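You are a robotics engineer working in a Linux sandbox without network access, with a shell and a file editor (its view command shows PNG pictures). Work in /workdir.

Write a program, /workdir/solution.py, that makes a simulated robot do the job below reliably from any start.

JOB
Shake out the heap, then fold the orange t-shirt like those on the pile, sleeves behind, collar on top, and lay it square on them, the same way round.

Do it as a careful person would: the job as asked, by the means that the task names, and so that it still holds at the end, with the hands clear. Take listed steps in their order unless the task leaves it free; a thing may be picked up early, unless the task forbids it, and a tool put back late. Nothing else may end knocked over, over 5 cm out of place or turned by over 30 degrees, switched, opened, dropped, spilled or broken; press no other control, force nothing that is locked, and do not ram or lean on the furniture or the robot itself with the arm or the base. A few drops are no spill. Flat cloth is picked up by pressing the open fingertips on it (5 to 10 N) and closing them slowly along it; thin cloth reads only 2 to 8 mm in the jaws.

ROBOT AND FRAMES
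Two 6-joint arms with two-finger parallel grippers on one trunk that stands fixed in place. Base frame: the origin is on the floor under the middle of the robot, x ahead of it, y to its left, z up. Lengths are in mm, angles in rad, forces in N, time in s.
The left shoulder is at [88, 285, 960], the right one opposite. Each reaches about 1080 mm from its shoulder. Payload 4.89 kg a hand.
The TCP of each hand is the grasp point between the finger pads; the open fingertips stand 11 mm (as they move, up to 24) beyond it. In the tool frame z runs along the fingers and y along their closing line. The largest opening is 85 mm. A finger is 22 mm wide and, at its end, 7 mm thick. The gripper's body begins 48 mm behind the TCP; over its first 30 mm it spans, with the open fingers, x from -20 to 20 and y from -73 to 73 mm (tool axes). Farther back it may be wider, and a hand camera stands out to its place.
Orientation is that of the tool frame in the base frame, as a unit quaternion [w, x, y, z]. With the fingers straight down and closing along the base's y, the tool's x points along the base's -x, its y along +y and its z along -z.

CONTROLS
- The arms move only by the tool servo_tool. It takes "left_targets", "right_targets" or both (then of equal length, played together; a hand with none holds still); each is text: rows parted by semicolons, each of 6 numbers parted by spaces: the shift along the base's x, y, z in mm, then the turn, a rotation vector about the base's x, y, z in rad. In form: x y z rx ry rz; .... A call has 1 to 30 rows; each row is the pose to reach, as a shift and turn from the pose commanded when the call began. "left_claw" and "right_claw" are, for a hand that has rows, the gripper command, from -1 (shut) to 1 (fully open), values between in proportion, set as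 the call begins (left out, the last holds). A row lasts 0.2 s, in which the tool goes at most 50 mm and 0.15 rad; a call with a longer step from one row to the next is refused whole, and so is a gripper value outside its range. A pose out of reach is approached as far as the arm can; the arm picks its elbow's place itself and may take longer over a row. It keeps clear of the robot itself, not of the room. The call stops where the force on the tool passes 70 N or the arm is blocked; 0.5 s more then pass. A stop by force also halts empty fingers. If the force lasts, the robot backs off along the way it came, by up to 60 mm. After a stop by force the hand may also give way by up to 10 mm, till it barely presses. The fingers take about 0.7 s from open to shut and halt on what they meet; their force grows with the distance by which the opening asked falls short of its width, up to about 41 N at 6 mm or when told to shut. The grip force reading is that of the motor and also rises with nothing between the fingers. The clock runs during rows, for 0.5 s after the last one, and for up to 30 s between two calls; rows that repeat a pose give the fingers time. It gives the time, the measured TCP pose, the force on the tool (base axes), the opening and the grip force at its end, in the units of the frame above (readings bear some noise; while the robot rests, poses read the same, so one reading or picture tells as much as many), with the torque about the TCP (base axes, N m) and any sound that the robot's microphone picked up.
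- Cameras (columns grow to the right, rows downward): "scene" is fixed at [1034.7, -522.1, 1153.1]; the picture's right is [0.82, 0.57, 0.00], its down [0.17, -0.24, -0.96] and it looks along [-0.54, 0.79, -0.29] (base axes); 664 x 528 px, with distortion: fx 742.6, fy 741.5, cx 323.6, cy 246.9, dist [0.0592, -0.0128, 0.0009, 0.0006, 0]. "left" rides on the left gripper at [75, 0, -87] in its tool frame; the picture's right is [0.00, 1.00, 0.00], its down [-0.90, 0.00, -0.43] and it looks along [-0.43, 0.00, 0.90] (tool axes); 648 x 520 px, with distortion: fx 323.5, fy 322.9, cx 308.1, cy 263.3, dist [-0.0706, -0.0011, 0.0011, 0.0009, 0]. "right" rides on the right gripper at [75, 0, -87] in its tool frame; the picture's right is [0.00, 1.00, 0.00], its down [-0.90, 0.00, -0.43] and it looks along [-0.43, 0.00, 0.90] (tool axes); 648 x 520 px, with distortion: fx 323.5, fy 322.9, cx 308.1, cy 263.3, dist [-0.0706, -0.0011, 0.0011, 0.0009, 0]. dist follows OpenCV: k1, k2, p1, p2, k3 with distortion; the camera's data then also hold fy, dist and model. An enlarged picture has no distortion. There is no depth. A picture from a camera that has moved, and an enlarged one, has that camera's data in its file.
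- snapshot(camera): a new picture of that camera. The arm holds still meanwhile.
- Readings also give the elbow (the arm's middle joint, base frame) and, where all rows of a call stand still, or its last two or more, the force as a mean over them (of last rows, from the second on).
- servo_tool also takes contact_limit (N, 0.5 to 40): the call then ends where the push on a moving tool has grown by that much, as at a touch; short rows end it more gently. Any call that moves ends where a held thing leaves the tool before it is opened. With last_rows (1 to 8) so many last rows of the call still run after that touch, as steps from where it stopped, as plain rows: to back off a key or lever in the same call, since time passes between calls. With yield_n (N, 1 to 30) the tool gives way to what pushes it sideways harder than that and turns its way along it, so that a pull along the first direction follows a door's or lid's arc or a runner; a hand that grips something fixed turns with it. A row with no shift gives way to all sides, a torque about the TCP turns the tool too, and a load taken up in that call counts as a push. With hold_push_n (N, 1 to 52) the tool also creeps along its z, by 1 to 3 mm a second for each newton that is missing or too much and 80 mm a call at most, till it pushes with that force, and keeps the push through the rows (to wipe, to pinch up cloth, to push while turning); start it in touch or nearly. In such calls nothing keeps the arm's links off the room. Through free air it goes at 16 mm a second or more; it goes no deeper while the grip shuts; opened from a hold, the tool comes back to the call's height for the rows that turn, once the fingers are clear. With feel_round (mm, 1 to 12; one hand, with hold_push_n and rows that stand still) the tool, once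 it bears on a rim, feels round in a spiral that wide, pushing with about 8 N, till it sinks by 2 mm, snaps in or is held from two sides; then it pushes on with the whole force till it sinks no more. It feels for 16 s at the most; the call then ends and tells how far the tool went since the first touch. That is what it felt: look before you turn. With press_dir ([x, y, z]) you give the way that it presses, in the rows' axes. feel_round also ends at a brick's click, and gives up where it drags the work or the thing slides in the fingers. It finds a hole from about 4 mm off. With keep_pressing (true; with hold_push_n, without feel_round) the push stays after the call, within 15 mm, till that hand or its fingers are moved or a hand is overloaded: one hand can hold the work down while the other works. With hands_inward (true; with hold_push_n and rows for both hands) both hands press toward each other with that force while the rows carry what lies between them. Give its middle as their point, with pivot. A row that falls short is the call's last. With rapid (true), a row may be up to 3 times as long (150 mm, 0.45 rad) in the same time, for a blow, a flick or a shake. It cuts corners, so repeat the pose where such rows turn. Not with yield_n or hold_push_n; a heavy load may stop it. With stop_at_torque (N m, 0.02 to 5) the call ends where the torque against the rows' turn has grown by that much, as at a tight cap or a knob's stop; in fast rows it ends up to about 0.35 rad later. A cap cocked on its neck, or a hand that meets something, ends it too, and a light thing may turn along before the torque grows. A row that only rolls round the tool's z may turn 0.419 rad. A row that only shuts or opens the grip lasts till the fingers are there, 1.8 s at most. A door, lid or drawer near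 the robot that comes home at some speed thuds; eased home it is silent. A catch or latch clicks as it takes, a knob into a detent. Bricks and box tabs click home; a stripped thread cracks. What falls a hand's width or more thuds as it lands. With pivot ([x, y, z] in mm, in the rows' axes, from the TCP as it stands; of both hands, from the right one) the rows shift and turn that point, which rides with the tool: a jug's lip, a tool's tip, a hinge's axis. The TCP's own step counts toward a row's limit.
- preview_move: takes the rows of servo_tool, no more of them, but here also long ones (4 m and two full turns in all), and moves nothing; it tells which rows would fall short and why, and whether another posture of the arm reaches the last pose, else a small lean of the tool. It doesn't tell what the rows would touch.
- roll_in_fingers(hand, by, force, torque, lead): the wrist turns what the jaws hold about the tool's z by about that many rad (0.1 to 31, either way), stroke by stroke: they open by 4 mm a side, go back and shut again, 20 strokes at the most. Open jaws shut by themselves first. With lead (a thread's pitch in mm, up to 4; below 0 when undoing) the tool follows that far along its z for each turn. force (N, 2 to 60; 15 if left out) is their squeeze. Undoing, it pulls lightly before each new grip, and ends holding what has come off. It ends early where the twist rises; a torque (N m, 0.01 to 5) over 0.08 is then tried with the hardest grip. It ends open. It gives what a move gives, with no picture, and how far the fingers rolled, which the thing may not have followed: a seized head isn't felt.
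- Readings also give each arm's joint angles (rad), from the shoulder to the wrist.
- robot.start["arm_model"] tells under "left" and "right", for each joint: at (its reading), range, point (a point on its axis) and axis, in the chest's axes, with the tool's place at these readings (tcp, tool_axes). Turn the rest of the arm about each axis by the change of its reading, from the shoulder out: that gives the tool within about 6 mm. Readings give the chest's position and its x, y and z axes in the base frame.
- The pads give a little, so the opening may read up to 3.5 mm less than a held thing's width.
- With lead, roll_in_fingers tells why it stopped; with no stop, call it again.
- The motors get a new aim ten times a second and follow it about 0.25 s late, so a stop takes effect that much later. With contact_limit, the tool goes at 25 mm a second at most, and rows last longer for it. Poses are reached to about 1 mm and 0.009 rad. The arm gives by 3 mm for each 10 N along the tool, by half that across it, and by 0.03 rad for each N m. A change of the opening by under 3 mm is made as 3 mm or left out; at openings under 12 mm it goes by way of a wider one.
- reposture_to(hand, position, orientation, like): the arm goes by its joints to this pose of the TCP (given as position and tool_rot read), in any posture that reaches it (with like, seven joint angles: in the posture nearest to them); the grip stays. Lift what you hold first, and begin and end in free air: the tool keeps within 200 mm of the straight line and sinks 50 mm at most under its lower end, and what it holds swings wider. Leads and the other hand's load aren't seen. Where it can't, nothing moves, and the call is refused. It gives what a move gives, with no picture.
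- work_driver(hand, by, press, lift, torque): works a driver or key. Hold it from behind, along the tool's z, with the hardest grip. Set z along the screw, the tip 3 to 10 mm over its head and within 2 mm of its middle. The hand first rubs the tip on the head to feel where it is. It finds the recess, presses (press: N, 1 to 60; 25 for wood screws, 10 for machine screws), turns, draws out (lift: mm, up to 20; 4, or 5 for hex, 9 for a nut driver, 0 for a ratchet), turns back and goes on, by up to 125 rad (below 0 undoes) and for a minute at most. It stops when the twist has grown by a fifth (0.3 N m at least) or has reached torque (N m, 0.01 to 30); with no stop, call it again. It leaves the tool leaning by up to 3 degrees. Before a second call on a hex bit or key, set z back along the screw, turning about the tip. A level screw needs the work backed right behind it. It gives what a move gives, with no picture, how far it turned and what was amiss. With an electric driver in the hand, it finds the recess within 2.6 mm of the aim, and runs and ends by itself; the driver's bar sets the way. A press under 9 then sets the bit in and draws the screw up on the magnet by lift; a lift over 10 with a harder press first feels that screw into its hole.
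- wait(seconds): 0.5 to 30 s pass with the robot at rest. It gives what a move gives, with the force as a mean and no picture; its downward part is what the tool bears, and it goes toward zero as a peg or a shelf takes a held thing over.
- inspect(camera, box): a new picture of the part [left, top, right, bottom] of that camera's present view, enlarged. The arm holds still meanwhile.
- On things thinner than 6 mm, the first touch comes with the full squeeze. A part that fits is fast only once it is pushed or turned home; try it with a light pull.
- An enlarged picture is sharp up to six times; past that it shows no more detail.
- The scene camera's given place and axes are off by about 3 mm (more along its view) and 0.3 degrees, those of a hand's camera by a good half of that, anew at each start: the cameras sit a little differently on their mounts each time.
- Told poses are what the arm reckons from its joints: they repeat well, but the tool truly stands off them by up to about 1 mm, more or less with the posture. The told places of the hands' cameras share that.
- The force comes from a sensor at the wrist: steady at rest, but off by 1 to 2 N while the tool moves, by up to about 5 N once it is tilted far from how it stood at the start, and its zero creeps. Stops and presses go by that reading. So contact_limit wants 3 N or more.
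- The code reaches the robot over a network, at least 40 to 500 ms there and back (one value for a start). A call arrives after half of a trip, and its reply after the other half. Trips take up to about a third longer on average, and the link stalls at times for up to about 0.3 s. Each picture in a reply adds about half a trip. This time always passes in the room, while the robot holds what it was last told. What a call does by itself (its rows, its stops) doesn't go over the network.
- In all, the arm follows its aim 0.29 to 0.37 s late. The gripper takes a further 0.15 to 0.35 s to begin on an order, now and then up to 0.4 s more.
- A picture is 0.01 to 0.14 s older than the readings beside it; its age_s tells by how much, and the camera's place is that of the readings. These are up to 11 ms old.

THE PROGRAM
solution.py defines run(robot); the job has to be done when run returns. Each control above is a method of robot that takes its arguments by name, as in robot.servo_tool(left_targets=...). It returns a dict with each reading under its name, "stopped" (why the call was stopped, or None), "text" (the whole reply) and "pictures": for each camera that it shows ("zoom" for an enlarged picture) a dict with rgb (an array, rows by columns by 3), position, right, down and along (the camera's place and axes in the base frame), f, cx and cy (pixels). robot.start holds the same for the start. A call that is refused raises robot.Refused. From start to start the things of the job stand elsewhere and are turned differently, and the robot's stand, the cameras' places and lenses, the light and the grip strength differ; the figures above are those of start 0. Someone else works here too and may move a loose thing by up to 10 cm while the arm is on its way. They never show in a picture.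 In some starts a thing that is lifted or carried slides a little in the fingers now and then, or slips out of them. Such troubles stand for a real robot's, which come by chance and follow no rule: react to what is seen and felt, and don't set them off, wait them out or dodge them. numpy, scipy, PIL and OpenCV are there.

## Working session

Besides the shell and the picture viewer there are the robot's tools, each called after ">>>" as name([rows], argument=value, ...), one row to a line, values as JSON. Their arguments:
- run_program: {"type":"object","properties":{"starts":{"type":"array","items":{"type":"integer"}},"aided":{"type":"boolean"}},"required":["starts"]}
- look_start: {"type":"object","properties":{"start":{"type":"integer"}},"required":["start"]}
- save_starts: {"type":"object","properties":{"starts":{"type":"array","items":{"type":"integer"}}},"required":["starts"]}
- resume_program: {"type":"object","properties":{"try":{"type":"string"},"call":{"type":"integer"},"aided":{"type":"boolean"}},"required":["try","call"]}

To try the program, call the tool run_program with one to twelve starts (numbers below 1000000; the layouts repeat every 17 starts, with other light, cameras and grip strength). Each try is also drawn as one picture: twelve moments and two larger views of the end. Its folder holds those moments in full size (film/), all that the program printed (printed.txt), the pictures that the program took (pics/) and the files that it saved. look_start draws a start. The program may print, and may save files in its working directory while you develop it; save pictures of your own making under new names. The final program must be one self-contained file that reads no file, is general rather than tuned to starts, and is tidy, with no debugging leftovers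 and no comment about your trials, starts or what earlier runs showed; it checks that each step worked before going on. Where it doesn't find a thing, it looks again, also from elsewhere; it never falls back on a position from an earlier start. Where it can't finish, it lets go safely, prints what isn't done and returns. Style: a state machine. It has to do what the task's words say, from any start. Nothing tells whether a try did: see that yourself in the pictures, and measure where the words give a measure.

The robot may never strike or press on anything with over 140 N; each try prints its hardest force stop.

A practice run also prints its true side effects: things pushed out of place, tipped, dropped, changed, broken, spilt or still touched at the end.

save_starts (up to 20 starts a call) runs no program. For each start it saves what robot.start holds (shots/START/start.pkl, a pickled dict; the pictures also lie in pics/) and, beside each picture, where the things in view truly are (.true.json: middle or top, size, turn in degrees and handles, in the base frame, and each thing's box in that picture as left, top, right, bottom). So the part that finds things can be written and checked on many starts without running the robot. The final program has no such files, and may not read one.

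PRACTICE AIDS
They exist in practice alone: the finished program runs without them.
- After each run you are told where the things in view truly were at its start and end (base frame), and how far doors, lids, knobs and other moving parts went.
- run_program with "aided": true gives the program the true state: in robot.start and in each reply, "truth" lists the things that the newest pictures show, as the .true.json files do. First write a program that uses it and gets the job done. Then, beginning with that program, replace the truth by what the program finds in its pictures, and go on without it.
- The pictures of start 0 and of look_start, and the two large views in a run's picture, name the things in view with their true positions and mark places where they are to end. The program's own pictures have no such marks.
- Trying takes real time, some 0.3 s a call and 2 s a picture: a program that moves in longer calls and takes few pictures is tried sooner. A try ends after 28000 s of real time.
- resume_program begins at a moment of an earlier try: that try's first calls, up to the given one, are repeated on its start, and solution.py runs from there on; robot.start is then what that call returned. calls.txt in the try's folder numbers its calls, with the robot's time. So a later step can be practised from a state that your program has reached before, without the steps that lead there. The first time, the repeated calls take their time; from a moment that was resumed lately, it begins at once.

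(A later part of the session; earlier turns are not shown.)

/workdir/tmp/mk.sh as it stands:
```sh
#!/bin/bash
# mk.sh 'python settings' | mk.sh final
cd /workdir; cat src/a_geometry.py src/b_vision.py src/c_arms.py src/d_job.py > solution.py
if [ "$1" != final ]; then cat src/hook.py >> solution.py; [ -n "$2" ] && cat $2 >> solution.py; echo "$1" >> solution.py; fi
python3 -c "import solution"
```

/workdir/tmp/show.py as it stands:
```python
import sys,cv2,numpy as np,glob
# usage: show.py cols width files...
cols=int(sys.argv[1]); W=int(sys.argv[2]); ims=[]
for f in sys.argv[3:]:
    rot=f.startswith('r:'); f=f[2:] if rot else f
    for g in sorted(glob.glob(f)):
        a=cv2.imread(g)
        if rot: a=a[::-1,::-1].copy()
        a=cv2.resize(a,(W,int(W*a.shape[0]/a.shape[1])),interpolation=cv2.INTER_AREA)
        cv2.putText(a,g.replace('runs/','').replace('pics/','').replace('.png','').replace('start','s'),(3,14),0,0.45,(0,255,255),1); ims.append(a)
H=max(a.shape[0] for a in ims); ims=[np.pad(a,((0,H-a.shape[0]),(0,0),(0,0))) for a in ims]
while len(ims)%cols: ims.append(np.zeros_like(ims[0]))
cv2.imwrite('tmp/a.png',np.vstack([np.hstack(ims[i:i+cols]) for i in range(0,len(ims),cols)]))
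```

```bash
cd /workdir; sed -n 300,375p src/d_job.py; cat src/c_arms.py
```

```text
        self.where, self.folds = centroid(outline), {}
        self.shirt = fit = find_pattern(FLAT, outline)
        if fit.match < 0.27 or fit.cover < 0.5 or fit.outside > 3000:
            return self.find_end
        back_up = not plan.shows_print(outline)
        if back_up and self.lies_flat(fit):
            self.left_to_do = "the shirt is not folded or laid on the pile"
            return self.fold_side
        # Each hand needs the half of the shirt that lies on its side once the shirt is face down.
        sides = {hand: SIDE[hand] * (1 if back_up else -1) for hand in HANDS}
        self.grips = self.sleeve_grips(fit, sides)
        if self.grips and self.spreads < (3 if self.sleeves_open(fit) else 1):
            return self.spread
        self.grips = self.corner_grip(fit, sides)
        return self.pick_up if self.grips else self.find_end

    def sleeve_grips(self, fit, sides):
        """Pinches on the tops of both sleeves, if the shoulders lie open and the hands need not cross."""
        if max(fit.agrees_at(on_shoulder_line(70 * side), 70) for side in (1, -1)) < 0.6:
            return None
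        edges = {hand: fit.edge_near(on_shoulder_line(165 * sides[hand]), 8) for hand in HANDS}
        if unit(edges["left"][0] - edges["right"][0]) @ self.bench.left < 0.4:
            return None
        grips = {hand: pinch_pose(hand, point, self.table, normal, self.bench.angle - 0.8 * SIDE[hand])
                 for hand, (point, normal) in edges.items()}
        return grips if all(tips is not None for tips in grips.values()) else None

    def corner_grip(self, fit, sides):
        """A pinch on a corner of the hem, if one lies open."""
        seen = {hand: fit.agrees_at(HEM_CORNER * [1, sides[hand]]) for hand in HANDS}
        for hand in sorted(HANDS, key=seen.get, reverse=True):
            point, normal = fit.edge_near(HEM_CORNER * [1, sides[hand]], 18)
            tips = pinch_pose(hand, point, self.table, perp(normal))
            if seen[hand] > 0.4 and tips is not None:
                return {hand: tips}
        return None

    @staticmethod
    def sleeves_open(fit):
        return min(fit.sleeve_share(side) for side in (1, -1)) > 0.85

    def lies_flat(self, fit):
        hem = self.bench.own(fit.xy((-SHIRT_LENGTH, 0)))
        placed = abs(wrap(fit.angle - self.bench.angle)) < 0.15 and 0 < hem[0] < 75 and abs(hem[1]) < 60
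        sharp = all(fit.agrees_at(HEM_CORNER * [1, side], 70) > 0.7
                    and depth_in(fit.outline, fit.xy(fit.hem_corner(side))) > -9.5 for side in (1, -1))
        return placed and sharp and fit.match > 0.68 and fit.cover > 0.94 and self.sleeves_open(fit)

    def spread(self):
        """Hold the shirt by both sleeves, shake it and lay it face down, collar away."""
        try:
            self.arms.pinch(self.grips, 30, above=90)
        except Missed:
            return self.judge
        self.spreads += 1
        span = self.stretch(390)
        self.arms.shake(110)
        self.lay(span, 390, -30, 372)
        return self.judge

    # ------------------------------------------------------------ folding

    def look_at_folds(self):
        """Follow the shirt through its side folds; one that went wrong shows in the outline."""
        _, outline = self.look_at_bench()
        if outline is None:
            raise Trouble("the shirt is not in sight")
        self.shirt = fit = Fit(Pattern(self.folds), outline, self.shirt)
        if fit.match < 0.55 or fit.cover < 0.9 or fit.outside > 2500:
            raise Trouble("the shirt is not folded neatly")
        own = fit.own(outline)
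        for side in self.folds:
            edge = (side * own[:, 1] > 40) & (own[:, 0] < -60) & (own[:, 0] > 30 - SHIRT_LENGTH)
            self.folds[side] = float(np.median(side * own[edge, 1]))
        return fit, own

# ---------------------------------------------------------------- the arms

# A pose is [x, y, z, yaw, lean_x, lean_y]. With yaw and lean zero the fingers point down and
# close along y; lean is the way the fingertips swing out, its length the angle from the plumb.
ARM_BASE = {"left": np.array([60.0, 420.0, 960.0]), "right": np.array([60.0, -420.0, 960.0])}
FINGERS_DOWN = Rotation.from_quat([0, 1, 0, 0])
CAMERA_IN_TOOL = np.array([75.0, 0.0, -87.0])
OPEN, SHUT = 85.0, 0.0
FINGER_WIDTH = 22.0


def pose(xy, z, yaw=0.0, lean=(0.0, 0.0)):
    return np.array([xy[0], xy[1], z, yaw, lean[0], lean[1]], float)


def shifted(q, xy=(0.0, 0.0), dz=0.0):
    return q + pose(xy, dz)


def rotation(q):
    return Rotation.from_rotvec([q[5], -q[4], 0]) * Rotation.from_rotvec([0, 0, q[3]]) * FINGERS_DOWN


def finger_length(opening):
    """How far the fingertips stand beyond the TCP."""
    return math.sqrt(57 ** 2 - (opening / 2 - 6) ** 2) - 33


def behind(tips, opening=SHUT, gap=0.0):
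    """The TCP pose that puts the fingertips at a pose, or a gap short of it."""
    return tips - np.r_[rotation(tips).apply([0, 0, finger_length(opening) + gap]), 0, 0, 0]


def outward(hand, xy):
    return unit(np.asarray(xy[:2]) - ARM_BASE[hand][:2])


def spare_reach(hand, q):
    """How much farther the upper arm and forearm could stretch at a TCP pose."""
    tool = rotation(q).apply([0, 0, 1])
    wrist = q[:3] - 242 * tool - ARM_BASE[hand]
    if norm(wrist[:2]) < 200:
        return -1.0
    plane = heading(angle_of(wrist) + SIDE[hand] * math.asin(134 / norm(wrist[:2])))
    joint = wrist - 100 * unit(np.cross(tool, [*perp(plane), 0]))
    return 817 - math.hypot(joint[:2] @ plane, joint[2])


def within_reach(hand, q):
    """A TCP pose, leaned outward as far as the reach needs."""
    for lean in np.arange(0, 1.6, 0.02):
        leaned = q + pose((0, 0), 0, 0, lean * outward(hand, q))
        if spare_reach(hand, leaned) > 4:
            return leaned
    raise Trouble(f"a place is out of the {hand} hand's reach")


def pinch_pose(hand, xy, z, closing, near_yaw=None):
    """A fingertip pose that closes about along a line and leans only square to it, or None."""
    bearing = angle_of(outward(hand, xy))
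    near_yaw = bearing if near_yaw is None else near_yaw
    wanted = near_yaw + wrap(2 * (angle_of(closing) - np.pi / 2 - near_yaw)) / 2
    for give in np.linspace(0, 1, 6):
        yaw = wanted + give * wrap(2 * (bearing - wanted)) / 2
        way = heading(yaw) * np.sign(math.cos(yaw - bearing))
        for lean in np.arange(0, 0.25 + 0.4 * give, 0.02):
            tips = pose(xy, z, yaw, lean * way)
            if spare_reach(hand, behind(tips, 30)) > 8:
                return tips
    return None


def together(*stages):
    """Turn a series of {hand: pose} into {hand: series of poses}."""
    return {hand: [stage[hand] for stage in stages] for hand in stages[0]}


class Arms:
    """Moves both hands through poses and keeps track of which of them hold cloth."""

    def __init__(self, robot):
        self.robot = robot
        self.reading = robot.start
        self.holding = []

    def position(self, hand):
        return np.array(self.reading[hand + "_position"], float)

    def orientation(self, hand):
        return Rotation.from_quat(np.roll(self.reading[hand + "_tool_rot"], -1))

    def at(self, hand):
        """The hand's pose; the joints tell which whole turn of the yaw it is in."""
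        turned = self.orientation(hand)
        tool = turned.apply([0, 0, 1])
        lean = unit(tool[:2]) * math.acos(np.clip(-tool[2], -1, 1))
        yaw = angle_of((Rotation.from_rotvec([-lean[1], lean[0], 0]) * turned).apply([-1, 0, 0]))
        joints = self.reading[hand + "_joint angles"]
        rough = SIDE[hand] * (joints[6] - joints[0])
        return np.r_[self.position(hand), rough + wrap(yaw - rough), lean]

    def play(self, paths, opening=None, **options):
        """Send rows of poses. Returns whether a touch that was asked for ended them."""
        for first in range(0, max(map(len, paths.values())), 30):
            call = dict(options)
            for hand, path in paths.items():
                start, back = self.position(hand), self.orientation(hand).inv()
                rows = [np.r_[q[:3] - start, (rotation(q) * back).as_rotvec()] for q in path[first:first + 30]]
                call[hand + "_targets"] = ";".join(" ".join(f"{v:.4f}" for v in row) for row in rows)
                if opening is not None and hand not in self.holding:
                    call[hand + "_claw"] = 2 * opening / OPEN - 1
            try:
                self.reading = self.robot.servo_tool(**call)
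            except self.robot.Refused as refusal:
                raise Trouble(f"a move was refused: {refusal}") from refusal
            self.check_hold()
            stopped = self.reading["stopped"]
            if stopped and "contact_limit" in options and "blocked" not in stopped:
                return True
            if stopped and "left the tool" not in stopped:
                raise Trouble(stopped)
            if "hold_push_n" not in options:
                for hand, path in paths.items():
                    if norm(self.position(hand) - path[first:first + 30][-1][:3]) > 15:
                        raise Trouble(f"the {hand} hand fell short of its pose")
        return False

    def go(self, goals, step=45.0, rest=0, **options):
        """Move in straight lines through {hand: pose or list of poses}, the hands in step."""
        stops = {hand: [self.at(hand)] + [within_reach(hand, q) for q in np.atleast_2d(goal)]
                 for hand, goal in goals.items()}
        paths = {hand: [] for hand in goals}
        for k in range(1, max(map(len, stops.values()))):
            legs = {hand: (q[min(k - 1, len(q) - 1)], q[min(k, len(q) - 1)]) for hand, q in stops.items()}
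            count = max(max(norm((b - a)[:3]) / step, math.hypot(abs(b[3] - a[3]), norm((b - a)[4:])) / 0.12)
                        for a, b in legs.values())
            for hand, (a, b) in legs.items():
                paths[hand] += list(np.linspace(a, b, max(math.ceil(count), 1) + 1)[1:])
        return self.play({hand: path + path[-1:] * rest for hand, path in paths.items()}, **options)

    def stay(self, hands, rows, **options):
        self.play({hand: [self.at(hand)] * rows for hand in hands}, **options)

    def width(self, hand):
        return self.reading[hand + "_grip_width"]

    def gripping(self, hand):
        return 0.6 < self.width(hand) < 25

    def check_hold(self):
        held, self.holding = self.holding, [hand for hand in self.holding if self.gripping(hand)]
        if held != self.holding:
            raise Trouble("the shirt slipped out of the fingers")

    def pinch(self, tips, opening, above=70):
        """Press the open fingertips on the cloth at {hand: pose} and close them along it."""
        self.go({hand: [shifted(behind(q, opening), dz=above), behind(q, opening, 8)] for hand, q in tips.items()},
                opening=opening)
        self.stay(tips, 3, hold_push_n=7)
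        self.grip(list(tips), hold_push_n=7)

    def grip(self, hands, **options):
        self.stay(hands, 1, opening=SHUT, **options)
        if not all(self.gripping(hand) for hand in hands):
            self.let_go(hands)
            raise Missed("the fingers closed on nothing")
        self.holding += hands

    def let_go(self, hands, opening=40, sweep=(0.0, 0.0), rise=0.0):
        """Open the fingers, draw them off the cloth along sweep and rise, and lift them."""
        self.holding = [hand for hand in self.holding if hand not in hands]
        here = {hand: self.at(hand) for hand in hands}
        way = [(np.multiply(sweep, share), dz) for share, dz in [(0, 0)] * 3 + [(0.28, rise), (1, rise), (1, 70)]]
        self.go({hand: [shifted(q, *move) for move in way] for hand, q in here.items()}, step=30, opening=opening)

    def shake(self, drop):
        here = {hand: self.at(hand) for hand in self.holding}
        self.play({hand: ([shifted(q, dz=-drop)] * 2 + [q] * 2) * 2 for hand, q in here.items()}, rapid=True)

    def feel(self, hand, start, way):
        """Move the open fingers from a pose along a way till they touch. Returns how far they went."""
        self.go({hand: [shifted(start, dz=50), start]}, opening=OPEN)
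        if not self.go({hand: start + np.r_[way, 0, 0, 0]}, contact_limit=3):
            self.lift(hand)
            raise Missed("the fingers found nothing to touch")
        return float((self.position(hand) - start[:3]) @ unit(way))

    def touch(self, hand, tips, margin):
        """Lower the open fingers onto a surface within a margin of a pose. Returns its height."""
        return tips[2] + margin - self.feel(hand, shifted(behind(tips, OPEN), dz=margin), (0, 0, -2 * margin))

    def slide(self, hand, push, *moves):
        """Press on what the fingers touch and take it along, by (shift, turn) from where it is."""
        pressing = {"hold_push_n": push, "press_dir": [0, 0, -1]}
        for _ in range(4):
            self.stay([hand], 3, **pressing)
            if self.reading[hand + "_contact_force"][2] > 0.8 * push - 2:
                break
        self.go({hand: [self.at(hand) + pose(shift, 0, turn) for shift, turn in moves]}, step=20, **pressing)
        self.lift(hand)

    def lift(self, hand):
        self.go({hand: shifted(self.at(hand), dz=70)})

    def picture(self, hand, box=None):
        if box is None:
            return self.robot.snapshot(camera=hand)["pictures"][hand]
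        return self.robot.inspect(camera=hand, box=box)["pictures"]["zoom"]
```

```bash
cd /workdir; cat src/a_geometry.py src/b_vision.py; cat tmp/sum.sh tmp/rep.sh
```

```text
"""Shake out a heaped t-shirt, fold it like those on the pile and lay it on them.

The shirt is shaken and drawn out by two opposite corners, then laid face down by its
sleeves. Both sides are folded onto its back and the hem over them. The pile is slid within
reach of both hands, the folded shirt is turned over onto it, and the stack is slid back.
Class Job holds the states; each one looks first, acts, and names the state that follows.

Lengths are in mm and angles in rad, in the robot's base frame.
"""
import math
from collections import Counter

import cv2
import numpy as np
from scipy.ndimage import gaussian_filter1d
from scipy.spatial import cKDTree
from scipy.spatial.transform import Rotation

HANDS = ("left", "right")
OTHER = {"left": "right", "right": "left"}
SIDE = {"left": 1, "right": -1}


class Trouble(Exception):
    """A step did not work; the job goes on from what is seen and felt next."""


class Missed(Trouble):
    """A step failed before it changed anything, so it can simply be done again."""


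class GiveUp(Exception):
    """The job cannot be finished."""


# ---------------------------------------------------------------- plane geometry

def norm(v):
    return float(np.linalg.norm(v))


def unit(v):
    return np.asarray(v, float) / max(norm(v), 1e-9)


def wrap(a):
    return (a + np.pi) % (2 * np.pi) - np.pi


def heading(a):
    return np.array([math.cos(a), math.sin(a)])


def angle_of(v):
    return math.atan2(v[1], v[0])


def perp(v):
    return np.array([-v[1], v[0]])


def turning(a):
    return np.column_stack([heading(a), perp(heading(a))])


def distances(points, point):
    return np.linalg.norm(points - point, axis=1)


def resample(polygon, step=5.0, smooth=1.2):
    """Evenly spaced points round a polygon, and their outward normals."""
    p = np.array(polygon, float)
    if cv2.contourArea(p.astype(np.float32), oriented=True) < 0:
        p = p[::-1]
    p = np.vstack([p, p[:1]])
    run = np.r_[0, np.cumsum(np.linalg.norm(np.diff(p, axis=0), axis=1))]
    at = np.linspace(0, run[-1], int(run[-1] / step), endpoint=False)
    points = np.c_[np.interp(at, run, p[:, 0]), np.interp(at, run, p[:, 1])]
    along = gaussian_filter1d(points, smooth, axis=0, order=1, mode="wrap")
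    along /= np.maximum(np.linalg.norm(along, axis=1, keepdims=True), 1e-9)
    return points, np.c_[along[:, 1], -along[:, 0]]


def centroid(polygon):
    m = cv2.moments(polygon.astype(np.float32))
    return np.array([m["m10"], m["m01"]]) / m["m00"]


def depth_in(polygon, point):
    """How far a point lies inside a polygon; negative outside."""
    return cv2.pointPolygonTest(polygon.astype(np.float32), (float(point[0]), float(point[1])), True)


def inside(polygon, point, depth):
    """The place nearest to a point that lies at least so deep in a polygon."""
    near = point + np.stack(np.meshgrid(*[np.arange(-24.0, 25.0, 2.0)] * 2), -1).reshape(-1, 2)
    return min(near, key=lambda p: norm(p - point) + 5 * max(depth - depth_in(polygon, p), 0))


class Frame:
    """Axes on the table: the first points ahead, the second to the left of it."""

    def __init__(self, origin, angle):
        self.origin = np.array(origin, float)
        self.angle = float(wrap(angle))
        self.ahead = heading(angle)
        self.left = perp(self.ahead)

    def xy(self, own):
        return np.asarray(own, float) @ turning(self.angle).T + self.origin

    def own(self, xy):
        return (np.asarray(xy, float) - self.origin) @ turning(self.angle)


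# ---------------------------------------------------------------- pictures

CELL = 2.0
GRID_CORNER = np.array([200.0, -750.0])
GRID_SIZE = (540, 850)


def to_cells(xy):
    return ((np.asarray(xy, float) - GRID_CORNER) / CELL)[..., ::-1]


def to_xy(cells):
    return np.asarray(cells, float)[..., ::-1] * CELL + GRID_CORNER


def disk(radius):
    n = 2 * round(radius / CELL) + 1
    return cv2.getStructuringElement(cv2.MORPH_ELLIPSE, (n, n))


def filled(polygon, grow=0):
    """Mask of a polygon on the grid, grown or (below 0) shrunk."""
    mask = np.zeros(GRID_SIZE, np.uint8)
    cv2.fillPoly(mask, [np.round(to_cells(polygon) * 8).astype(np.int32)], 1, shift=3)
    return (cv2.dilate if grow > 0 else cv2.erode)(mask, disk(abs(grow))) > 0


def outlines(mask, least=4000):
    """Outlines of the patches of a mask, the largest first."""
    found, _ = cv2.findContours(mask.astype(np.uint8), cv2.RETR_EXTERNAL, cv2.CHAIN_APPROX_NONE)
    found = sorted(found, key=cv2.contourArea, reverse=True)
    return [to_xy(c[:, 0]) for c in found if cv2.contourArea(c) * CELL ** 2 > least]


def project(picture, points):
    """Pixel columns and rows of points in the base frame."""
    axes = np.array([picture["right"], picture["down"], picture["along"]], float)
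    q = (points - np.array(picture["position"], float)) @ axes.T
    x, y = (q[..., i] / np.maximum(q[..., 2], 1e-3) for i in (0, 1))
    k1, k2, p1, p2, k3 = picture.get("dist", np.zeros(5))
    r2 = np.minimum(x * x + y * y, 3.0)
    k = 1 + r2 * (k1 + r2 * (k2 + r2 * k3))
    u = x * k + 2 * p1 * x * y + p2 * (r2 + 2 * x * x)
    v = y * k + p1 * (r2 + 2 * y * y) + 2 * p2 * x * y
    return u * picture["f"] + picture["cx"], v * picture.get("fy", picture["f"]) + picture["cy"]


class Plan:
    """A picture redrawn on the level plane at a height, with masks of what it shows."""

    def __init__(self, picture, height):
        x, y = (GRID_CORNER[i] + CELL * np.arange(GRID_SIZE[i]) for i in (0, 1))
        grid = np.stack(np.meshgrid(x, y, [height], indexing="ij"), -1)[:, :, 0]
        u, v = (a.astype(np.float32) for a in project(picture, grid))
        rows, columns = picture["rgb"].shape[:2]
        self.seen = (u > 0) & (u < columns - 1) & (v > 0) & (v < rows - 1)
        self.rgb = cv2.remap(picture["rgb"], u, v, cv2.INTER_LINEAR)
        r, g, b = cv2.split(cv2.GaussianBlur(self.rgb, (3, 3), 0).astype(np.float32) + 4)
        green = (g > 1.25 * r) & (g > 0.95 * b) & (g > 25)
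        self.mat = cv2.morphologyEx(green.astype(np.uint8), cv2.MORPH_OPEN, disk(6)) > 0
        orange = (r > 1.6 * g) & (g > 1.12 * b) & (r > 45)
        orange = cv2.morphologyEx(orange.astype(np.uint8), cv2.MORPH_OPEN, disk(2))
        orange |= cv2.dilate(orange, disk(4)) & (r > 1.3 * g)
        self.cloth = cv2.morphologyEx(orange, cv2.MORPH_CLOSE, disk(4)) > 0

    def outline_at(self, point, without=None):
        """The outline of the cloth at or nearest to a point, or None."""
        cloth = self.cloth if without is None else self.cloth & ~without
        return max(outlines(cloth), key=lambda o: depth_in(o, point), default=None)

    def printed(self, polygon):
        """The places within a polygon that show the pale print."""
        inside = filled(polygon, -8) & self.seen
        if not inside.any():
            return np.zeros((0, 2))
        _, saturation, value = cv2.split(cv2.cvtColor(self.rgb, cv2.COLOR_RGB2HSV))
        pale = (saturation < 0.6 * np.median(saturation[inside])) & (value >= np.median(value[inside]))
        return to_xy(np.argwhere(inside & pale)[:, ::-1])

    def shows_print(self, polygon):
        return len(self.printed(polygon)) * CELL ** 2 > 700


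# ---------------------------------------------------------------- the shirt's shape

# Half the cut of the shirt, from the neck to the hem. Ahead is toward the collar.
CUT = np.array([(-15, 0), (-14, 25), (-8, 40), (0, 48), (-12, 58), (-47, 128),
                (-110, 240), (-196, 195), (-187, 156), (-437, 157)], float)
SHOULDER_LINE, HEM_CORNER = CUT[4:7], CUT[9]
SHIRT_LENGTH = -HEM_CORNER[0]


def on_shoulder_line(across):
    return np.array([np.interp(abs(across), SHOULDER_LINE[:, 1], SHOULDER_LINE[:, 0]), across])


class Pattern:
    """The shirt's outline, flat or folded. folds: side (1, -1) -> half width on that side."""

    def __init__(self, folds=(), length=SHIRT_LENGTH):
        def half(side):
            if side not in folds:
                return CUT * [1, side]
            return np.vstack([CUT[:5], on_shoulder_line(folds[side]), (-length, folds[side])]) * [1, side]
        self.polygon = np.vstack([half(1), half(-1)[:0:-1]])
        self.points, self.normals = resample(self.polygon)


class Fit(Frame):
    """A pattern drawn onto a seen outline from a first guess, and how well the two agree."""

    def __init__(self, pattern, outline, guess):
        super().__init__(guess.origin, guess.angle)
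        self.pattern, self.outline = pattern, outline
        points, normals = resample(outline)
        tree = cKDTree(np.c_[pattern.points, 25 * pattern.normals])
        for gate in (25, 18, 12, 10, 8, 8):
            p, n = self.own(points), normals @ turning(self.angle)
            nearest = tree.query(np.c_[p, 25 * n])[1]
            q, m = pattern.points[nearest], pattern.normals[nearest]
            good = (distances(p, q) < gate) & (np.sum(n * m, axis=1) > 0.8)
            if good.sum() < 8:
                break
            p, q, m = p[good], q[good], m[good]
            middle = q.mean(axis=0)
            arm = (q - middle) / 100
            rows = np.c_[m, arm[:, 0] * m[:, 1] - arm[:, 1] * m[:, 0]]
            step = np.linalg.solve(rows.T @ rows + 0.5 * np.eye(3), rows.T @ np.sum((p - q) * m, axis=1))
            angle = self.angle + step[2] / 100
            super().__init__(self.xy(middle + step[:2]) - turning(angle) @ middle, angle)
        self.polygon = self.xy(pattern.polygon)
        drawn = np.c_[self.xy(pattern.points), 15 * pattern.normals @ turning(self.angle).T]
        self.gaps = cKDTree(np.c_[points, 15 * normals]).query(drawn)[0]
        seen, shape = filled(outline), filled(self.polygon)
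        self.match = float(np.mean(np.exp(-(self.gaps / 12) ** 2)))
        self.cover = np.sum(seen & shape) / max(shape.sum(), 1)
        self.outside = np.sum(seen & ~filled(self.polygon, 8)) * CELL ** 2

    def agrees_at(self, own, radius=45):
        """The share of the pattern's edge near a point that the outline follows."""
        return float(np.mean(self.gaps[distances(self.pattern.points, own) < radius] < 14))

    def hem_corner(self, side):
        """Where the seen hem and side seam would meet, in the pattern's axes."""
        along, across = (self.own(self.outline) * [1, side] - HEM_CORNER).T
        hem = along[(np.abs(along) < 30) & (np.abs(across + 55) < 25)]
        seam = across[(np.abs(across) < 30) & (np.abs(along - 55) < 25)]
        return (HEM_CORNER + [np.median(edge) if len(edge) else 0 for edge in (hem, seam)]) * [1, side]

    def sleeve_share(self, side):
        """The cloth seen beyond a side seam, as a share of a whole sleeve."""
        beyond = filled(self.xy(np.array([(0, 170), (0, 300), (-260, 300), (-260, 170)]) * [1, side]))
        return np.sum(beyond & filled(self.outline)) / max(np.sum(beyond & filled(self.polygon)), 1)

    def edge_near(self, own, inset):
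        """The point just inside the outline nearest to a point of the pattern, and the normal there."""
        points, normals = resample(self.outline, 4.0, 3.5)
        i = np.argmin(distances(points, self.xy(own)))
        return points[i] - inset * normals[i], normals[i]


def find_pattern(pattern, outline):
    """The best fit of a pattern to an outline that may show only a part of it."""
    points, normals = (a[::2] for a in resample(outline))
    seen, own = (np.arctan2(n[:, 1], n[:, 0]) for n in (normals, pattern.normals))
    middle, own_middle = points.mean(axis=0), pattern.points.mean(axis=0)
    guesses = []
    for angle in np.arange(0, 2 * np.pi, np.pi / 30):
        i, j = np.nonzero(np.abs(wrap(seen[:, None] - own[None] - angle)) < 0.25)
        shifts = points[i] - (pattern.points[j] - own_middle) @ turning(angle).T - middle
        votes = np.histogram2d(*shifts.T, bins=60, range=[[-240, 240]] * 2)[0]
        votes = cv2.GaussianBlur(votes, (0, 0), 0.9)
        shift = np.array(np.unravel_index(votes.argmax(), votes.shape)) * 8 - 236
        guesses.append((votes.max(), Frame(middle + shift - turning(angle) @ own_middle, angle)))
    guesses.sort(key=lambda guess: -guess[0])
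    fits = [Fit(pattern, outline, guess) for _, guess in guesses[:20]]
    return max(fits, key=lambda fit: fit.match + fit.cover - fit.outside / 90000)


class Box(Frame):
    """The rectangle of a folded shirt, from its outline. Ahead is toward the collar."""

    def __init__(self, outline, angle):
        points, normals = resample(outline, 3.0, 3.0)
        for gate in (0.45, 0.25, 0.2):
            off = wrap(4 * (np.arctan2(normals[:, 1], normals[:, 0]) - angle)) / 4
            angle += np.sum(off[np.abs(off) < gate]) / max(np.sum(np.abs(off) < gate), 1)
        p, n = points @ turning(angle), normals @ turning(angle)
        edges = p[n[:, 0] < -0.85, 0], p[n[:, 1] < -0.85, 1], p[n[:, 1] > 0.85, 1]
        if min(map(len, edges)) < 10:
            raise Trouble("the folded shirt has no straight edges")
        bottom, right, left = map(np.median, edges)
        low, high = np.array([bottom, right]), np.array([p[:, 0].max(), left])
        super().__init__(turning(angle) @ (low + high) / 2, angle)
        self.size = high - low
        self.length, self.width = self.size
        self.sticks_out = float(np.max(np.abs(self.own(points)) - self.size / 2))

    @property
    def polygon(self):
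        return self.xy(np.array([(1, 1), (1, -1), (-1, -1), (-1, 1)]) * self.size / 2)


#!/bin/bash
# sum.sh NNN : compact log + key pictures
cd /workdir; date; fs=""
for d in runs/$1_*; do echo -n "${d#runs/}: "; grep -e '^==' -e PRINT -e box -e Error -e 'stop at' $d/log.txt | sed 's/ (after call \([0-9]*\)).*//; s/^== //; s/   box \[[^]]*\] /b/; s/PRINT //' | tr '\n' '|' | sed 's/^survey|measure|b[^|]*|\(b[^|]*\)|find_end/\1/; s/pick_up|shake_out|draw_out|judge/PSDJ/g; s/spread|judge/S/g'; grep '^[0-9]' $d/log.txt | tail -1 | cut -d' ' -f3
for p in "fold_hem head" "turn_shirt tail" "take_up tail" "fetch_pile tail" "check_stack tail"; do set -- $1 $p; f=$(ls $d/v*$2.png 2>/dev/null| $3 -1); fs="$fs ${f:-tmp/blank.png}"; done; done
python3 tmp/show.py 10 200 $fs
#!/bin/bash
# rep.sh run-glob [lines]
cd /workdir; date; for d in runs/$1; do echo "#### $d"; sed 's/(.* hand): the force on the tool changed by as much as was a[s]*/TOUCH/' $d/log.txt | grep -v "${3:-^zzz}" | cut -c1-170 | tail -${2:-100}; done
python3 tmp/show.py 6 320 "runs/$1/v*.png"
```

```bash
cd /workdir; tmp/mk.sh "STOP={'recover':2}; LIMIT=900"
```

```text
(no output)
```

>>> run_program(starts=[56,66,41,45,68,69,70,72,73,75])

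```text
start 56: the program ran to its end; ended at 423 s after 159 calls; force stops 0; side effects: none; picture: runs/040_start56/film.png
truly, at the start (base frame, mm): orange t-shirt middle [792.0, 167.0, 762.0], its own corners (two of the hem, then the upper outer ends) [[713.0, 172.0, 731.0], [786.0, 171.0, 731.0], [829.0, 63.0, 731.0], [747.0, 250.0, 731.0]], the middle of its top edge [873.0, 134.0, 735.0], 21% lying open
truly, at the end (base frame, mm): orange t-shirt middle [850.0, 428.0, 784.0], its own corners (two of the hem, then the upper outer ends) [[928.0, 491.0, 777.0], [938.0, 375.0, 781.0], [862.0, 451.0, 789.0], [887.0, 360.0, 781.0]], the middle of its top edge [963.0, 439.0, 773.0], 27% lying open; folded orange t-shirt middle [860.0, 419.0, 761.0], turned -87.0 degrees; folded orange t-shirt middle [873.0, 414.0, 740.0], turned -90.0 degrees

start 66: the program ran to its end; ended at 374 s after 135 calls; force stops 0; side effects: none; picture: runs/040_start66/film.png
truly, at the start (base frame, mm): orange t-shirt middle [824.0, 155.0, 762.0], its own corners (two of the hem, then the upper outer ends) [[748.0, 133.0, 731.0], [817.0, 157.0, 731.0], [894.0, 69.0, 731.0], [753.0, 218.0, 731.0]], the middle of its top edge [911.0, 151.0, 735.0], 20% lying open
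truly, at the end (base frame, mm): orange t-shirt middle [841.0, 516.0, 783.0], its own corners (two of the hem, then the upper outer ends) [[934.0, 578.0, 783.0], [950.0, 521.0, 782.0], [827.0, 543.0, 783.0], [869.0, 480.0, 787.0]], the middle of its top edge [946.0, 538.0, 782.0], 27% lying open; folded orange t-shirt middle [846.0, 513.0, 761.0], turned -75.0 degrees; folded orange t-shirt middle [860.0, 514.0, 740.0], turned -78.0 degrees

start 41: the program ran to its end; ended at 440 s after 168 calls; force stops 0; side effects: none; picture: runs/040_start41/film.png
truly, at the start (base frame, mm): orange t-shirt middle [826.0, 234.0, 762.0], its own corners (two of the hem, then the upper outer ends) [[747.0, 229.0, 731.0], [819.0, 238.0, 731.0], [876.0, 136.0, 731.0], [770.0, 311.0, 731.0]], the middle of its top edge [910.0, 212.0, 735.0], 21% lying open; folded orange t-shirt middle [854.0, 571.0, 761.0], turned -122.0 degrees; folded orange t-shirt middle [856.0, 564.0, 740.0], turned -125.0 degrees
truly, at the end (base frame, mm): orange t-shirt middle [848.0, 580.0, 784.0], its own corners (two of the hem, then the upper outer ends) [[949.0, 559.0, 786.0], [915.0, 496.0, 783.0], [846.0, 601.0, 781.0], [841.0, 519.0, 781.0]], the middle of its top edge [940.0, 524.0, 784.0], 27% lying open; folded orange t-shirt middle [859.0, 571.0, 761.0], turned -122.0 degrees; folded orange t-shirt middle [861.0, 563.0, 740.0], turned -125.0 degrees

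start 45: the program ran to its end; ended at 463 s after 175 calls; force stops 0; side effects: none; picture: runs/040_start45/film.png
truly, at the start (base frame, mm): orange t-shirt middle [825.0, 198.0, 762.0], its own corners (two of the hem, then the upper outer ends) [[748.0, 178.0, 731.0], [818.0, 200.0, 731.0], [893.0, 111.0, 731.0], [756.0, 262.0, 731.0]], the middle of its top edge [912.0, 192.0, 735.0], 21% lying open; folded orange t-shirt middle [869.0, 441.0, 761.0], turned -65.0 degrees; folded orange t-shirt middle [881.0, 436.0, 740.0], turned -68.0 degrees
truly, at the end (base frame, mm): orange t-shirt middle [859.0, 436.0, 783.0], its own corners (two of the hem, then the upper outer ends) [[934.0, 513.0, 780.0], [973.0, 429.0, 783.0], [851.0, 471.0, 792.0], [899.0, 396.0, 781.0]], the middle of its top edge [964.0, 475.0, 775.0], 28% lying open; folded orange t-shirt middle [863.0, 431.0, 761.0], turned -66.0 degrees; folded orange t-shirt middle [876.0, 428.0, 740.0], turned -69.0 degrees

start 68: the program ran to its end; ended at 317 s after 135 calls; force stops 0; side effects: none; picture: runs/040_start68/film.png
truly, at the start (base frame, mm): orange t-shirt middle [836.0, 146.0, 762.0], its own corners (two of the hem, then the upper outer ends) [[758.0, 130.0, 731.0], [829.0, 148.0, 731.0], [898.0, 55.0, 731.0], [771.0, 214.0, 731.0]], the middle of its top edge [922.0, 134.0, 735.0], 20% lying open; folded orange t-shirt middle [872.0, 374.0, 761.0], turned -88.0 degrees; folded orange t-shirt middle [883.0, 368.0, 740.0], turned -91.0 degrees
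truly, at the end (base frame, mm): orange t-shirt middle [863.0, 376.0, 784.0], its own corners (two of the hem, then the upper outer ends) [[949.0, 416.0, 783.0], [954.0, 353.0, 781.0], [866.0, 410.0, 792.0], [870.0, 356.0, 776.0]], the middle of its top edge [976.0, 380.0, 778.0], 27% lying open; folded orange t-shirt middle [875.0, 373.0, 761.0], turned -88.0 degrees; folded orange t-shirt middle [885.0, 366.0, 740.0], turned -91.0 degrees

start 69: the program ran to its end; ended at 377 s after 148 calls; force stops 0; side effects: none; picture: runs/040_start69/film.png
truly, at the start (base frame, mm): orange t-shirt middle [843.0, 281.0, 762.0], its own corners (two of the hem, then the upper outer ends) [[769.0, 310.0, 731.0], [838.0, 287.0, 731.0], [847.0, 171.0, 731.0], [825.0, 374.0, 731.0]], the middle of its top edge [909.0, 225.0, 735.0], 20% lying open; folded orange t-shirt middle [843.0, 563.0, 761.0], turned -90.0 degrees; folded orange t-shirt middle [853.0, 554.0, 740.0], turned -92.0 degrees
truly, at the end (base frame, mm): orange t-shirt middle [838.0, 567.0, 783.0], its own corners (two of the hem, then the upper outer ends) [[937.0, 606.0, 788.0], [931.0, 539.0, 780.0], [827.0, 579.0, 781.0], [841.0, 534.0, 779.0]], the middle of its top edge [946.0, 572.0, 792.0], 28% lying open; folded orange t-shirt middle [850.0, 564.0, 761.0], turned -90.0 degrees; folded orange t-shirt middle [861.0, 555.0, 740.0], turned -93.0 degrees

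start 70: the program ran to its end; ended at 407 s after 167 calls; force stops 0; side effects: none; picture: runs/040_start70/film.png
truly, at the start (base frame, mm): orange t-shirt middle [774.0, 120.0, 762.0], its own corners (two of the hem, then the upper outer ends) [[696.0, 136.0, 731.0], [769.0, 125.0, 731.0], [797.0, 12.0, 731.0], [740.0, 209.0, 731.0]], the middle of its top edge [850.0, 77.0, 735.0], 21% lying open; folded orange t-shirt middle [807.0, 433.0, 761.0], turned -72.0 degrees; folded orange t-shirt middle [821.0, 433.0, 740.0], turned -75.0 degrees
truly, at the end (base frame, mm): orange t-shirt middle [798.0, 434.0, 783.0], its own corners (two of the hem, then the upper outer ends) [[875.0, 490.0, 781.0], [913.0, 440.0, 786.0], [789.0, 469.0, 791.0], [824.0, 391.0, 785.0]], the middle of its top edge [901.0, 470.0, 777.0], 27% lying open; folded orange t-shirt middle [807.0, 435.0, 761.0], turned -72.0 degrees; folded orange t-shirt middle [820.0, 434.0, 740.0], turned -75.0 degrees

start 72: the program ran to its end; ended at 367 s after 147 calls; force stops 0; side effects: none; picture: runs/040_start72/film.png
truly, at the start (base frame, mm): orange t-shirt middle [825.0, 194.0, 762.0], its own corners (two of the hem, then the upper outer ends) [[748.0, 212.0, 731.0], [820.0, 199.0, 731.0], [846.0, 86.0, 731.0], [794.0, 283.0, 731.0]], the middle of its top edge [900.0, 149.0, 735.0], 21% lying open; folded orange t-shirt middle [898.0, 483.0, 761.0], turned -65.0 degrees
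truly, at the end (base frame, mm): orange t-shirt middle [890.0, 480.0, 783.0], its own corners (two of the hem, then the upper outer ends) [[971.0, 552.0, 783.0], [1000.0, 485.0, 781.0], [894.0, 485.0, 786.0], [921.0, 452.0, 781.0]], the middle of its top edge [991.0, 519.0, 778.0], 27% lying open; folded orange t-shirt middle [894.0, 473.0, 761.0], turned -65.0 degrees; folded orange t-shirt middle [906.0, 469.0, 740.0], turned -68.0 degrees

start 73: the program ran to its end; ended at 348 s after 142 calls; force stops 0; side effects: none; picture: runs/040_start73/film.png
truly, at the start (base frame, mm): orange t-shirt middle [792.0, 167.0, 762.0], its own corners (two of the hem, then the upper outer ends) [[713.0, 172.0, 731.0], [786.0, 171.0, 731.0], [829.0, 63.0, 731.0], [747.0, 250.0, 731.0]], the middle of its top edge [873.0, 134.0, 735.0], 21% lying open; folded orange t-shirt middle [861.0, 427.0, 761.0], turned -86.0 degrees; folded orange t-shirt middle [875.0, 422.0, 740.0], turned -88.0 degrees
truly, at the end (base frame, mm): orange t-shirt middle [859.0, 428.0, 782.0], its own corners (two of the hem, then the upper outer ends) [[952.0, 460.0, 783.0], [976.0, 415.0, 781.0], [848.0, 453.0, 781.0], [890.0, 392.0, 780.0]], the middle of its top edge [963.0, 435.0, 778.0], 27% lying open; folded orange t-shirt middle [851.0, 427.0, 761.0], turned -86.0 degrees; folded orange t-shirt middle [868.0, 433.0, 740.0], turned -89.0 degrees

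start 75: the program ran to its end; ended at 559 s after 206 calls; force stops 0; side effects: none; picture: runs/040_start75/film.png
truly, at the start (base frame, mm): orange t-shirt middle [826.0, 234.0, 762.0], its own corners (two of the hem, then the upper outer ends) [[747.0, 229.0, 731.0], [819.0, 238.0, 731.0], [876.0, 136.0, 731.0], [770.0, 311.0, 731.0]], the middle of its top edge [910.0, 212.0, 735.0], 21% lying open
truly, at the end (base frame, mm): orange t-shirt middle [852.0, 575.0, 783.0], its own corners (two of the hem, then the upper outer ends) [[960.0, 560.0, 781.0], [932.0, 506.0, 789.0], [842.0, 594.0, 786.0], [844.0, 533.0, 781.0]], the middle of its top edge [947.0, 516.0, 782.0], 28% lying open; folded orange t-shirt middle [855.0, 577.0, 761.0], turned -123.0 degrees; folded orange t-shirt middle [857.0, 569.0, 740.0], turned -125.0 degrees
```

```bash
cd /workdir; tmp/sum.sh 040
```

```text
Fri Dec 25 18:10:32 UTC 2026
040_start41: b[222, 180] a-31.9 out5|PSDJ|PSDJ|S|PSDJ|S|fold_side|fold_side|fold_hem|collar 418 [[421.0, 92.0], [425.0, -83.0]]|turn_shirt|b[228, 176] a-5.6 out4|fetch_pile|b[222, 180] a-31.7 out4|fetch_pile|b[223, 180] a-30.8 out3|take_up|b[206, 176] a179.6 out4|stack|check_stack|b[223, 186] a-31.4 out2|print at -54 9|return_stack|check_stack|b[221, 186] a-32.4 out2|print at -55 11|Done: the shirt lies folded on the pile.|t440
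040_start45: b[223, 181] a25.3 out3|PSDJ|PSDJ|PSDJ|PSDJ|S|fold_side|fold_side|fold_hem|collar 414 [[417.0, 97.0], [417.0, -77.0]]|turn_shirt|b[228, 184] a9.4 out2|fetch_pile|b[224, 182] a25.3 out3|fetch_pile|b[225, 182] a24.6 out3|take_up|b[208, 181] a178.6 out2|stack|check_stack|b[232, 195] a25.0 out3|print at -45 -9|return_stack|check_stack|b[232, 194] a24.4 out3|print at -47 -8|Done: the shirt lies folded on the pile.|t463
040_start56: b[221, 179] a4.4 out4|PSDJ|PSDJ|S|S|fold_side|fold_side|fold_hem|collar 415 [[412.0, 88.0], [414.0, -86.0]]|turn_shirt|b[230, 177] a2.9 out7|fetch_pile|b[221, 179] a4.6 out3|fetch_pile|b[221, 179] a4.2 out2|take_up|b[212, 178] a-176.5 out7|take_up: the hem is not in the grip|take_up|b[212, 178] a-175.9 out8|take_up|b[207, 179] a-179.6 out7|stack|check_stack|b[225, 182] a2.3 out9|print at -49 10|return_stack|check_stack|b[225, 183] a1.0 out7|print at -48 12|Done: the shirt lies folded on the pile.|t423
040_start66: b[219, 177] a14.7 out4|PSDJ|PSDJ|S|fold_side|fold_side|fold_hem|collar 415 [[407.0, 85.0], [412.0, -93.0]]|turn_shirt|b[218, 180] a1.9 out2|fetch_pile|b[218, 177] a14.7 out4|fetch_pile|b[219, 177] a15.0 out3|take_up|b[205, 180] a179.3 out1|stack|check_stack|b[216, 185] a14.1 out4|print at -56 -3|return_stack|check_stack|b[217, 183] a14.1 out3|print at -55 -2|Done: the shirt lies folded on the pile.|t374
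040_start68: b[220, 179] a1.9 out3|PSDJ|PSDJ|S|fold_side|fold_side|fold_hem|collar 415 [[419.0, 96.0], [417.0, -84.0]]|turn_shirt|b[223, 181] a-3.0 out2|fetch_pile|b[221, 179] a2.2 out3|fetch_pile|b[222, 179] a2.7 out3|take_up|b[200, 181] a178.4 out2|stack|check_stack|b[217, 196] a0.9 out4|print at -53 1|return_stack|check_stack|b[217, 195] a0.5 out4|print at -52 1|Done: the shirt lies folded on the pile.|t317
040_start69: b[222, 179] a0.3 out4|PSDJ|PSDJ|S|fold_side|fold_side|fold_hem|collar 416 [[417.0, 100.0], [417.0, -78.0]]|turn_shirt|b[220, 184] a0.3 out3|fetch_pile|b[223, 179] a0.6 out4|fetch_pile|b[221, 179] a0.7 out5|take_up|b[203, 181] a-178.8 out3|take_up: the hem is not in the grip|take_up|b[205, 183] a-172.5 out3|take_up|b[196, 183] a179.8 out2|stack|check_stack|b[219, 191] a-0.8 out2|print at -50 2|return_stack|check_stack|b[223, 191] a-1.0 out3|print at -52 2|Done: the shirt lies folded on the pile.|t377
040_start70: b[220, 179] a18.1 out4|PSDJ|PSDJ|S|PSDJ|S|fold_side|fold_side|fold_hem|collar 416 [[419.0, 88.0], [418.0, -84.0]]|turn_shirt|b[222, 179] a-1.6 out3|fetch_pile|b[220, 179] a18.0 out3|fetch_pile|b[222, 179] a18.1 out3|take_up|b[202, 178] a179.0 out2|stack|check_stack|b[216, 184] a18.5 out3|print at -54 7|return_stack|check_stack|b[217, 182] a17.9 out5|print at -53 8|Done: the shirt lies folded on the pile.|t406
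040_start72: b[222, 180] a25.4 out4|PSDJ|S|PSDJ|S|fold_side|fold_side|fold_hem|collar 416 [[416.0, 102.0], [413.0, -68.0]]|turn_shirt|b[220, 174] a7.1 out2|fetch_pile|b[222, 179] a25.6 out4|fetch_pile|b[223, 179] a25.6 out4|take_up|b[202, 176] a-179.8 out2|stack|check_stack|b[224, 186] a24.6 out4|print at -47 -9|return_stack|check_stack|b[225, 186] a25.0 out3|print at -46 -7|Done: the shirt lies folded on the pile.|t366
040_start73: b[218, 177] a4.5 out3|PSDJ|PSDJ|S|fold_side|fold_side|fold_hem|collar 417 [[407.0, 108.0], [423.0, -72.0]]|turn_shirt|b[218, 180] a-6.1 out3|fetch_pile|b[217, 176] a4.4 out4|fetch_pile|b[223, 177] a4.1 out2|take_up|b[214, 181] a-177.5 out3|take_up|b[213, 180] a-179.4 out3|stack|check_stack|b[227, 186] a5.0 out4|print at -52 -1|return_stack|check_stack|b[227, 183] a4.5 out6|print at -51 0|Done: the shirt lies folded on the pile.|t347
040_start75: b[219, 177] a-31.7 out5|PSDJ|PSDJ|PSDJ|find_end|PSDJ|find_end|PSDJ|S|fold_side|fold_side|fold_hem|collar 419 [[415.0, 95.0], [421.0, -81.0]]|turn_shirt|b[219, 184] a1.0 out4|fetch_pile|b[219, 177] a-31.7 out4|fetch_pile|b[219, 177] a-30.7 out4|take_up|b[212, 184] a-175.4 out5|take_up|b[211, 185] a-178.9 out5|stack|check_stack|b[218, 189] a-27.5 out4|print at -53 -3|return_stack|check_stack|b[216, 185] a-29.1 out5|print at -55 -3|Done: the shirt lies folded on the pile.|t559
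```

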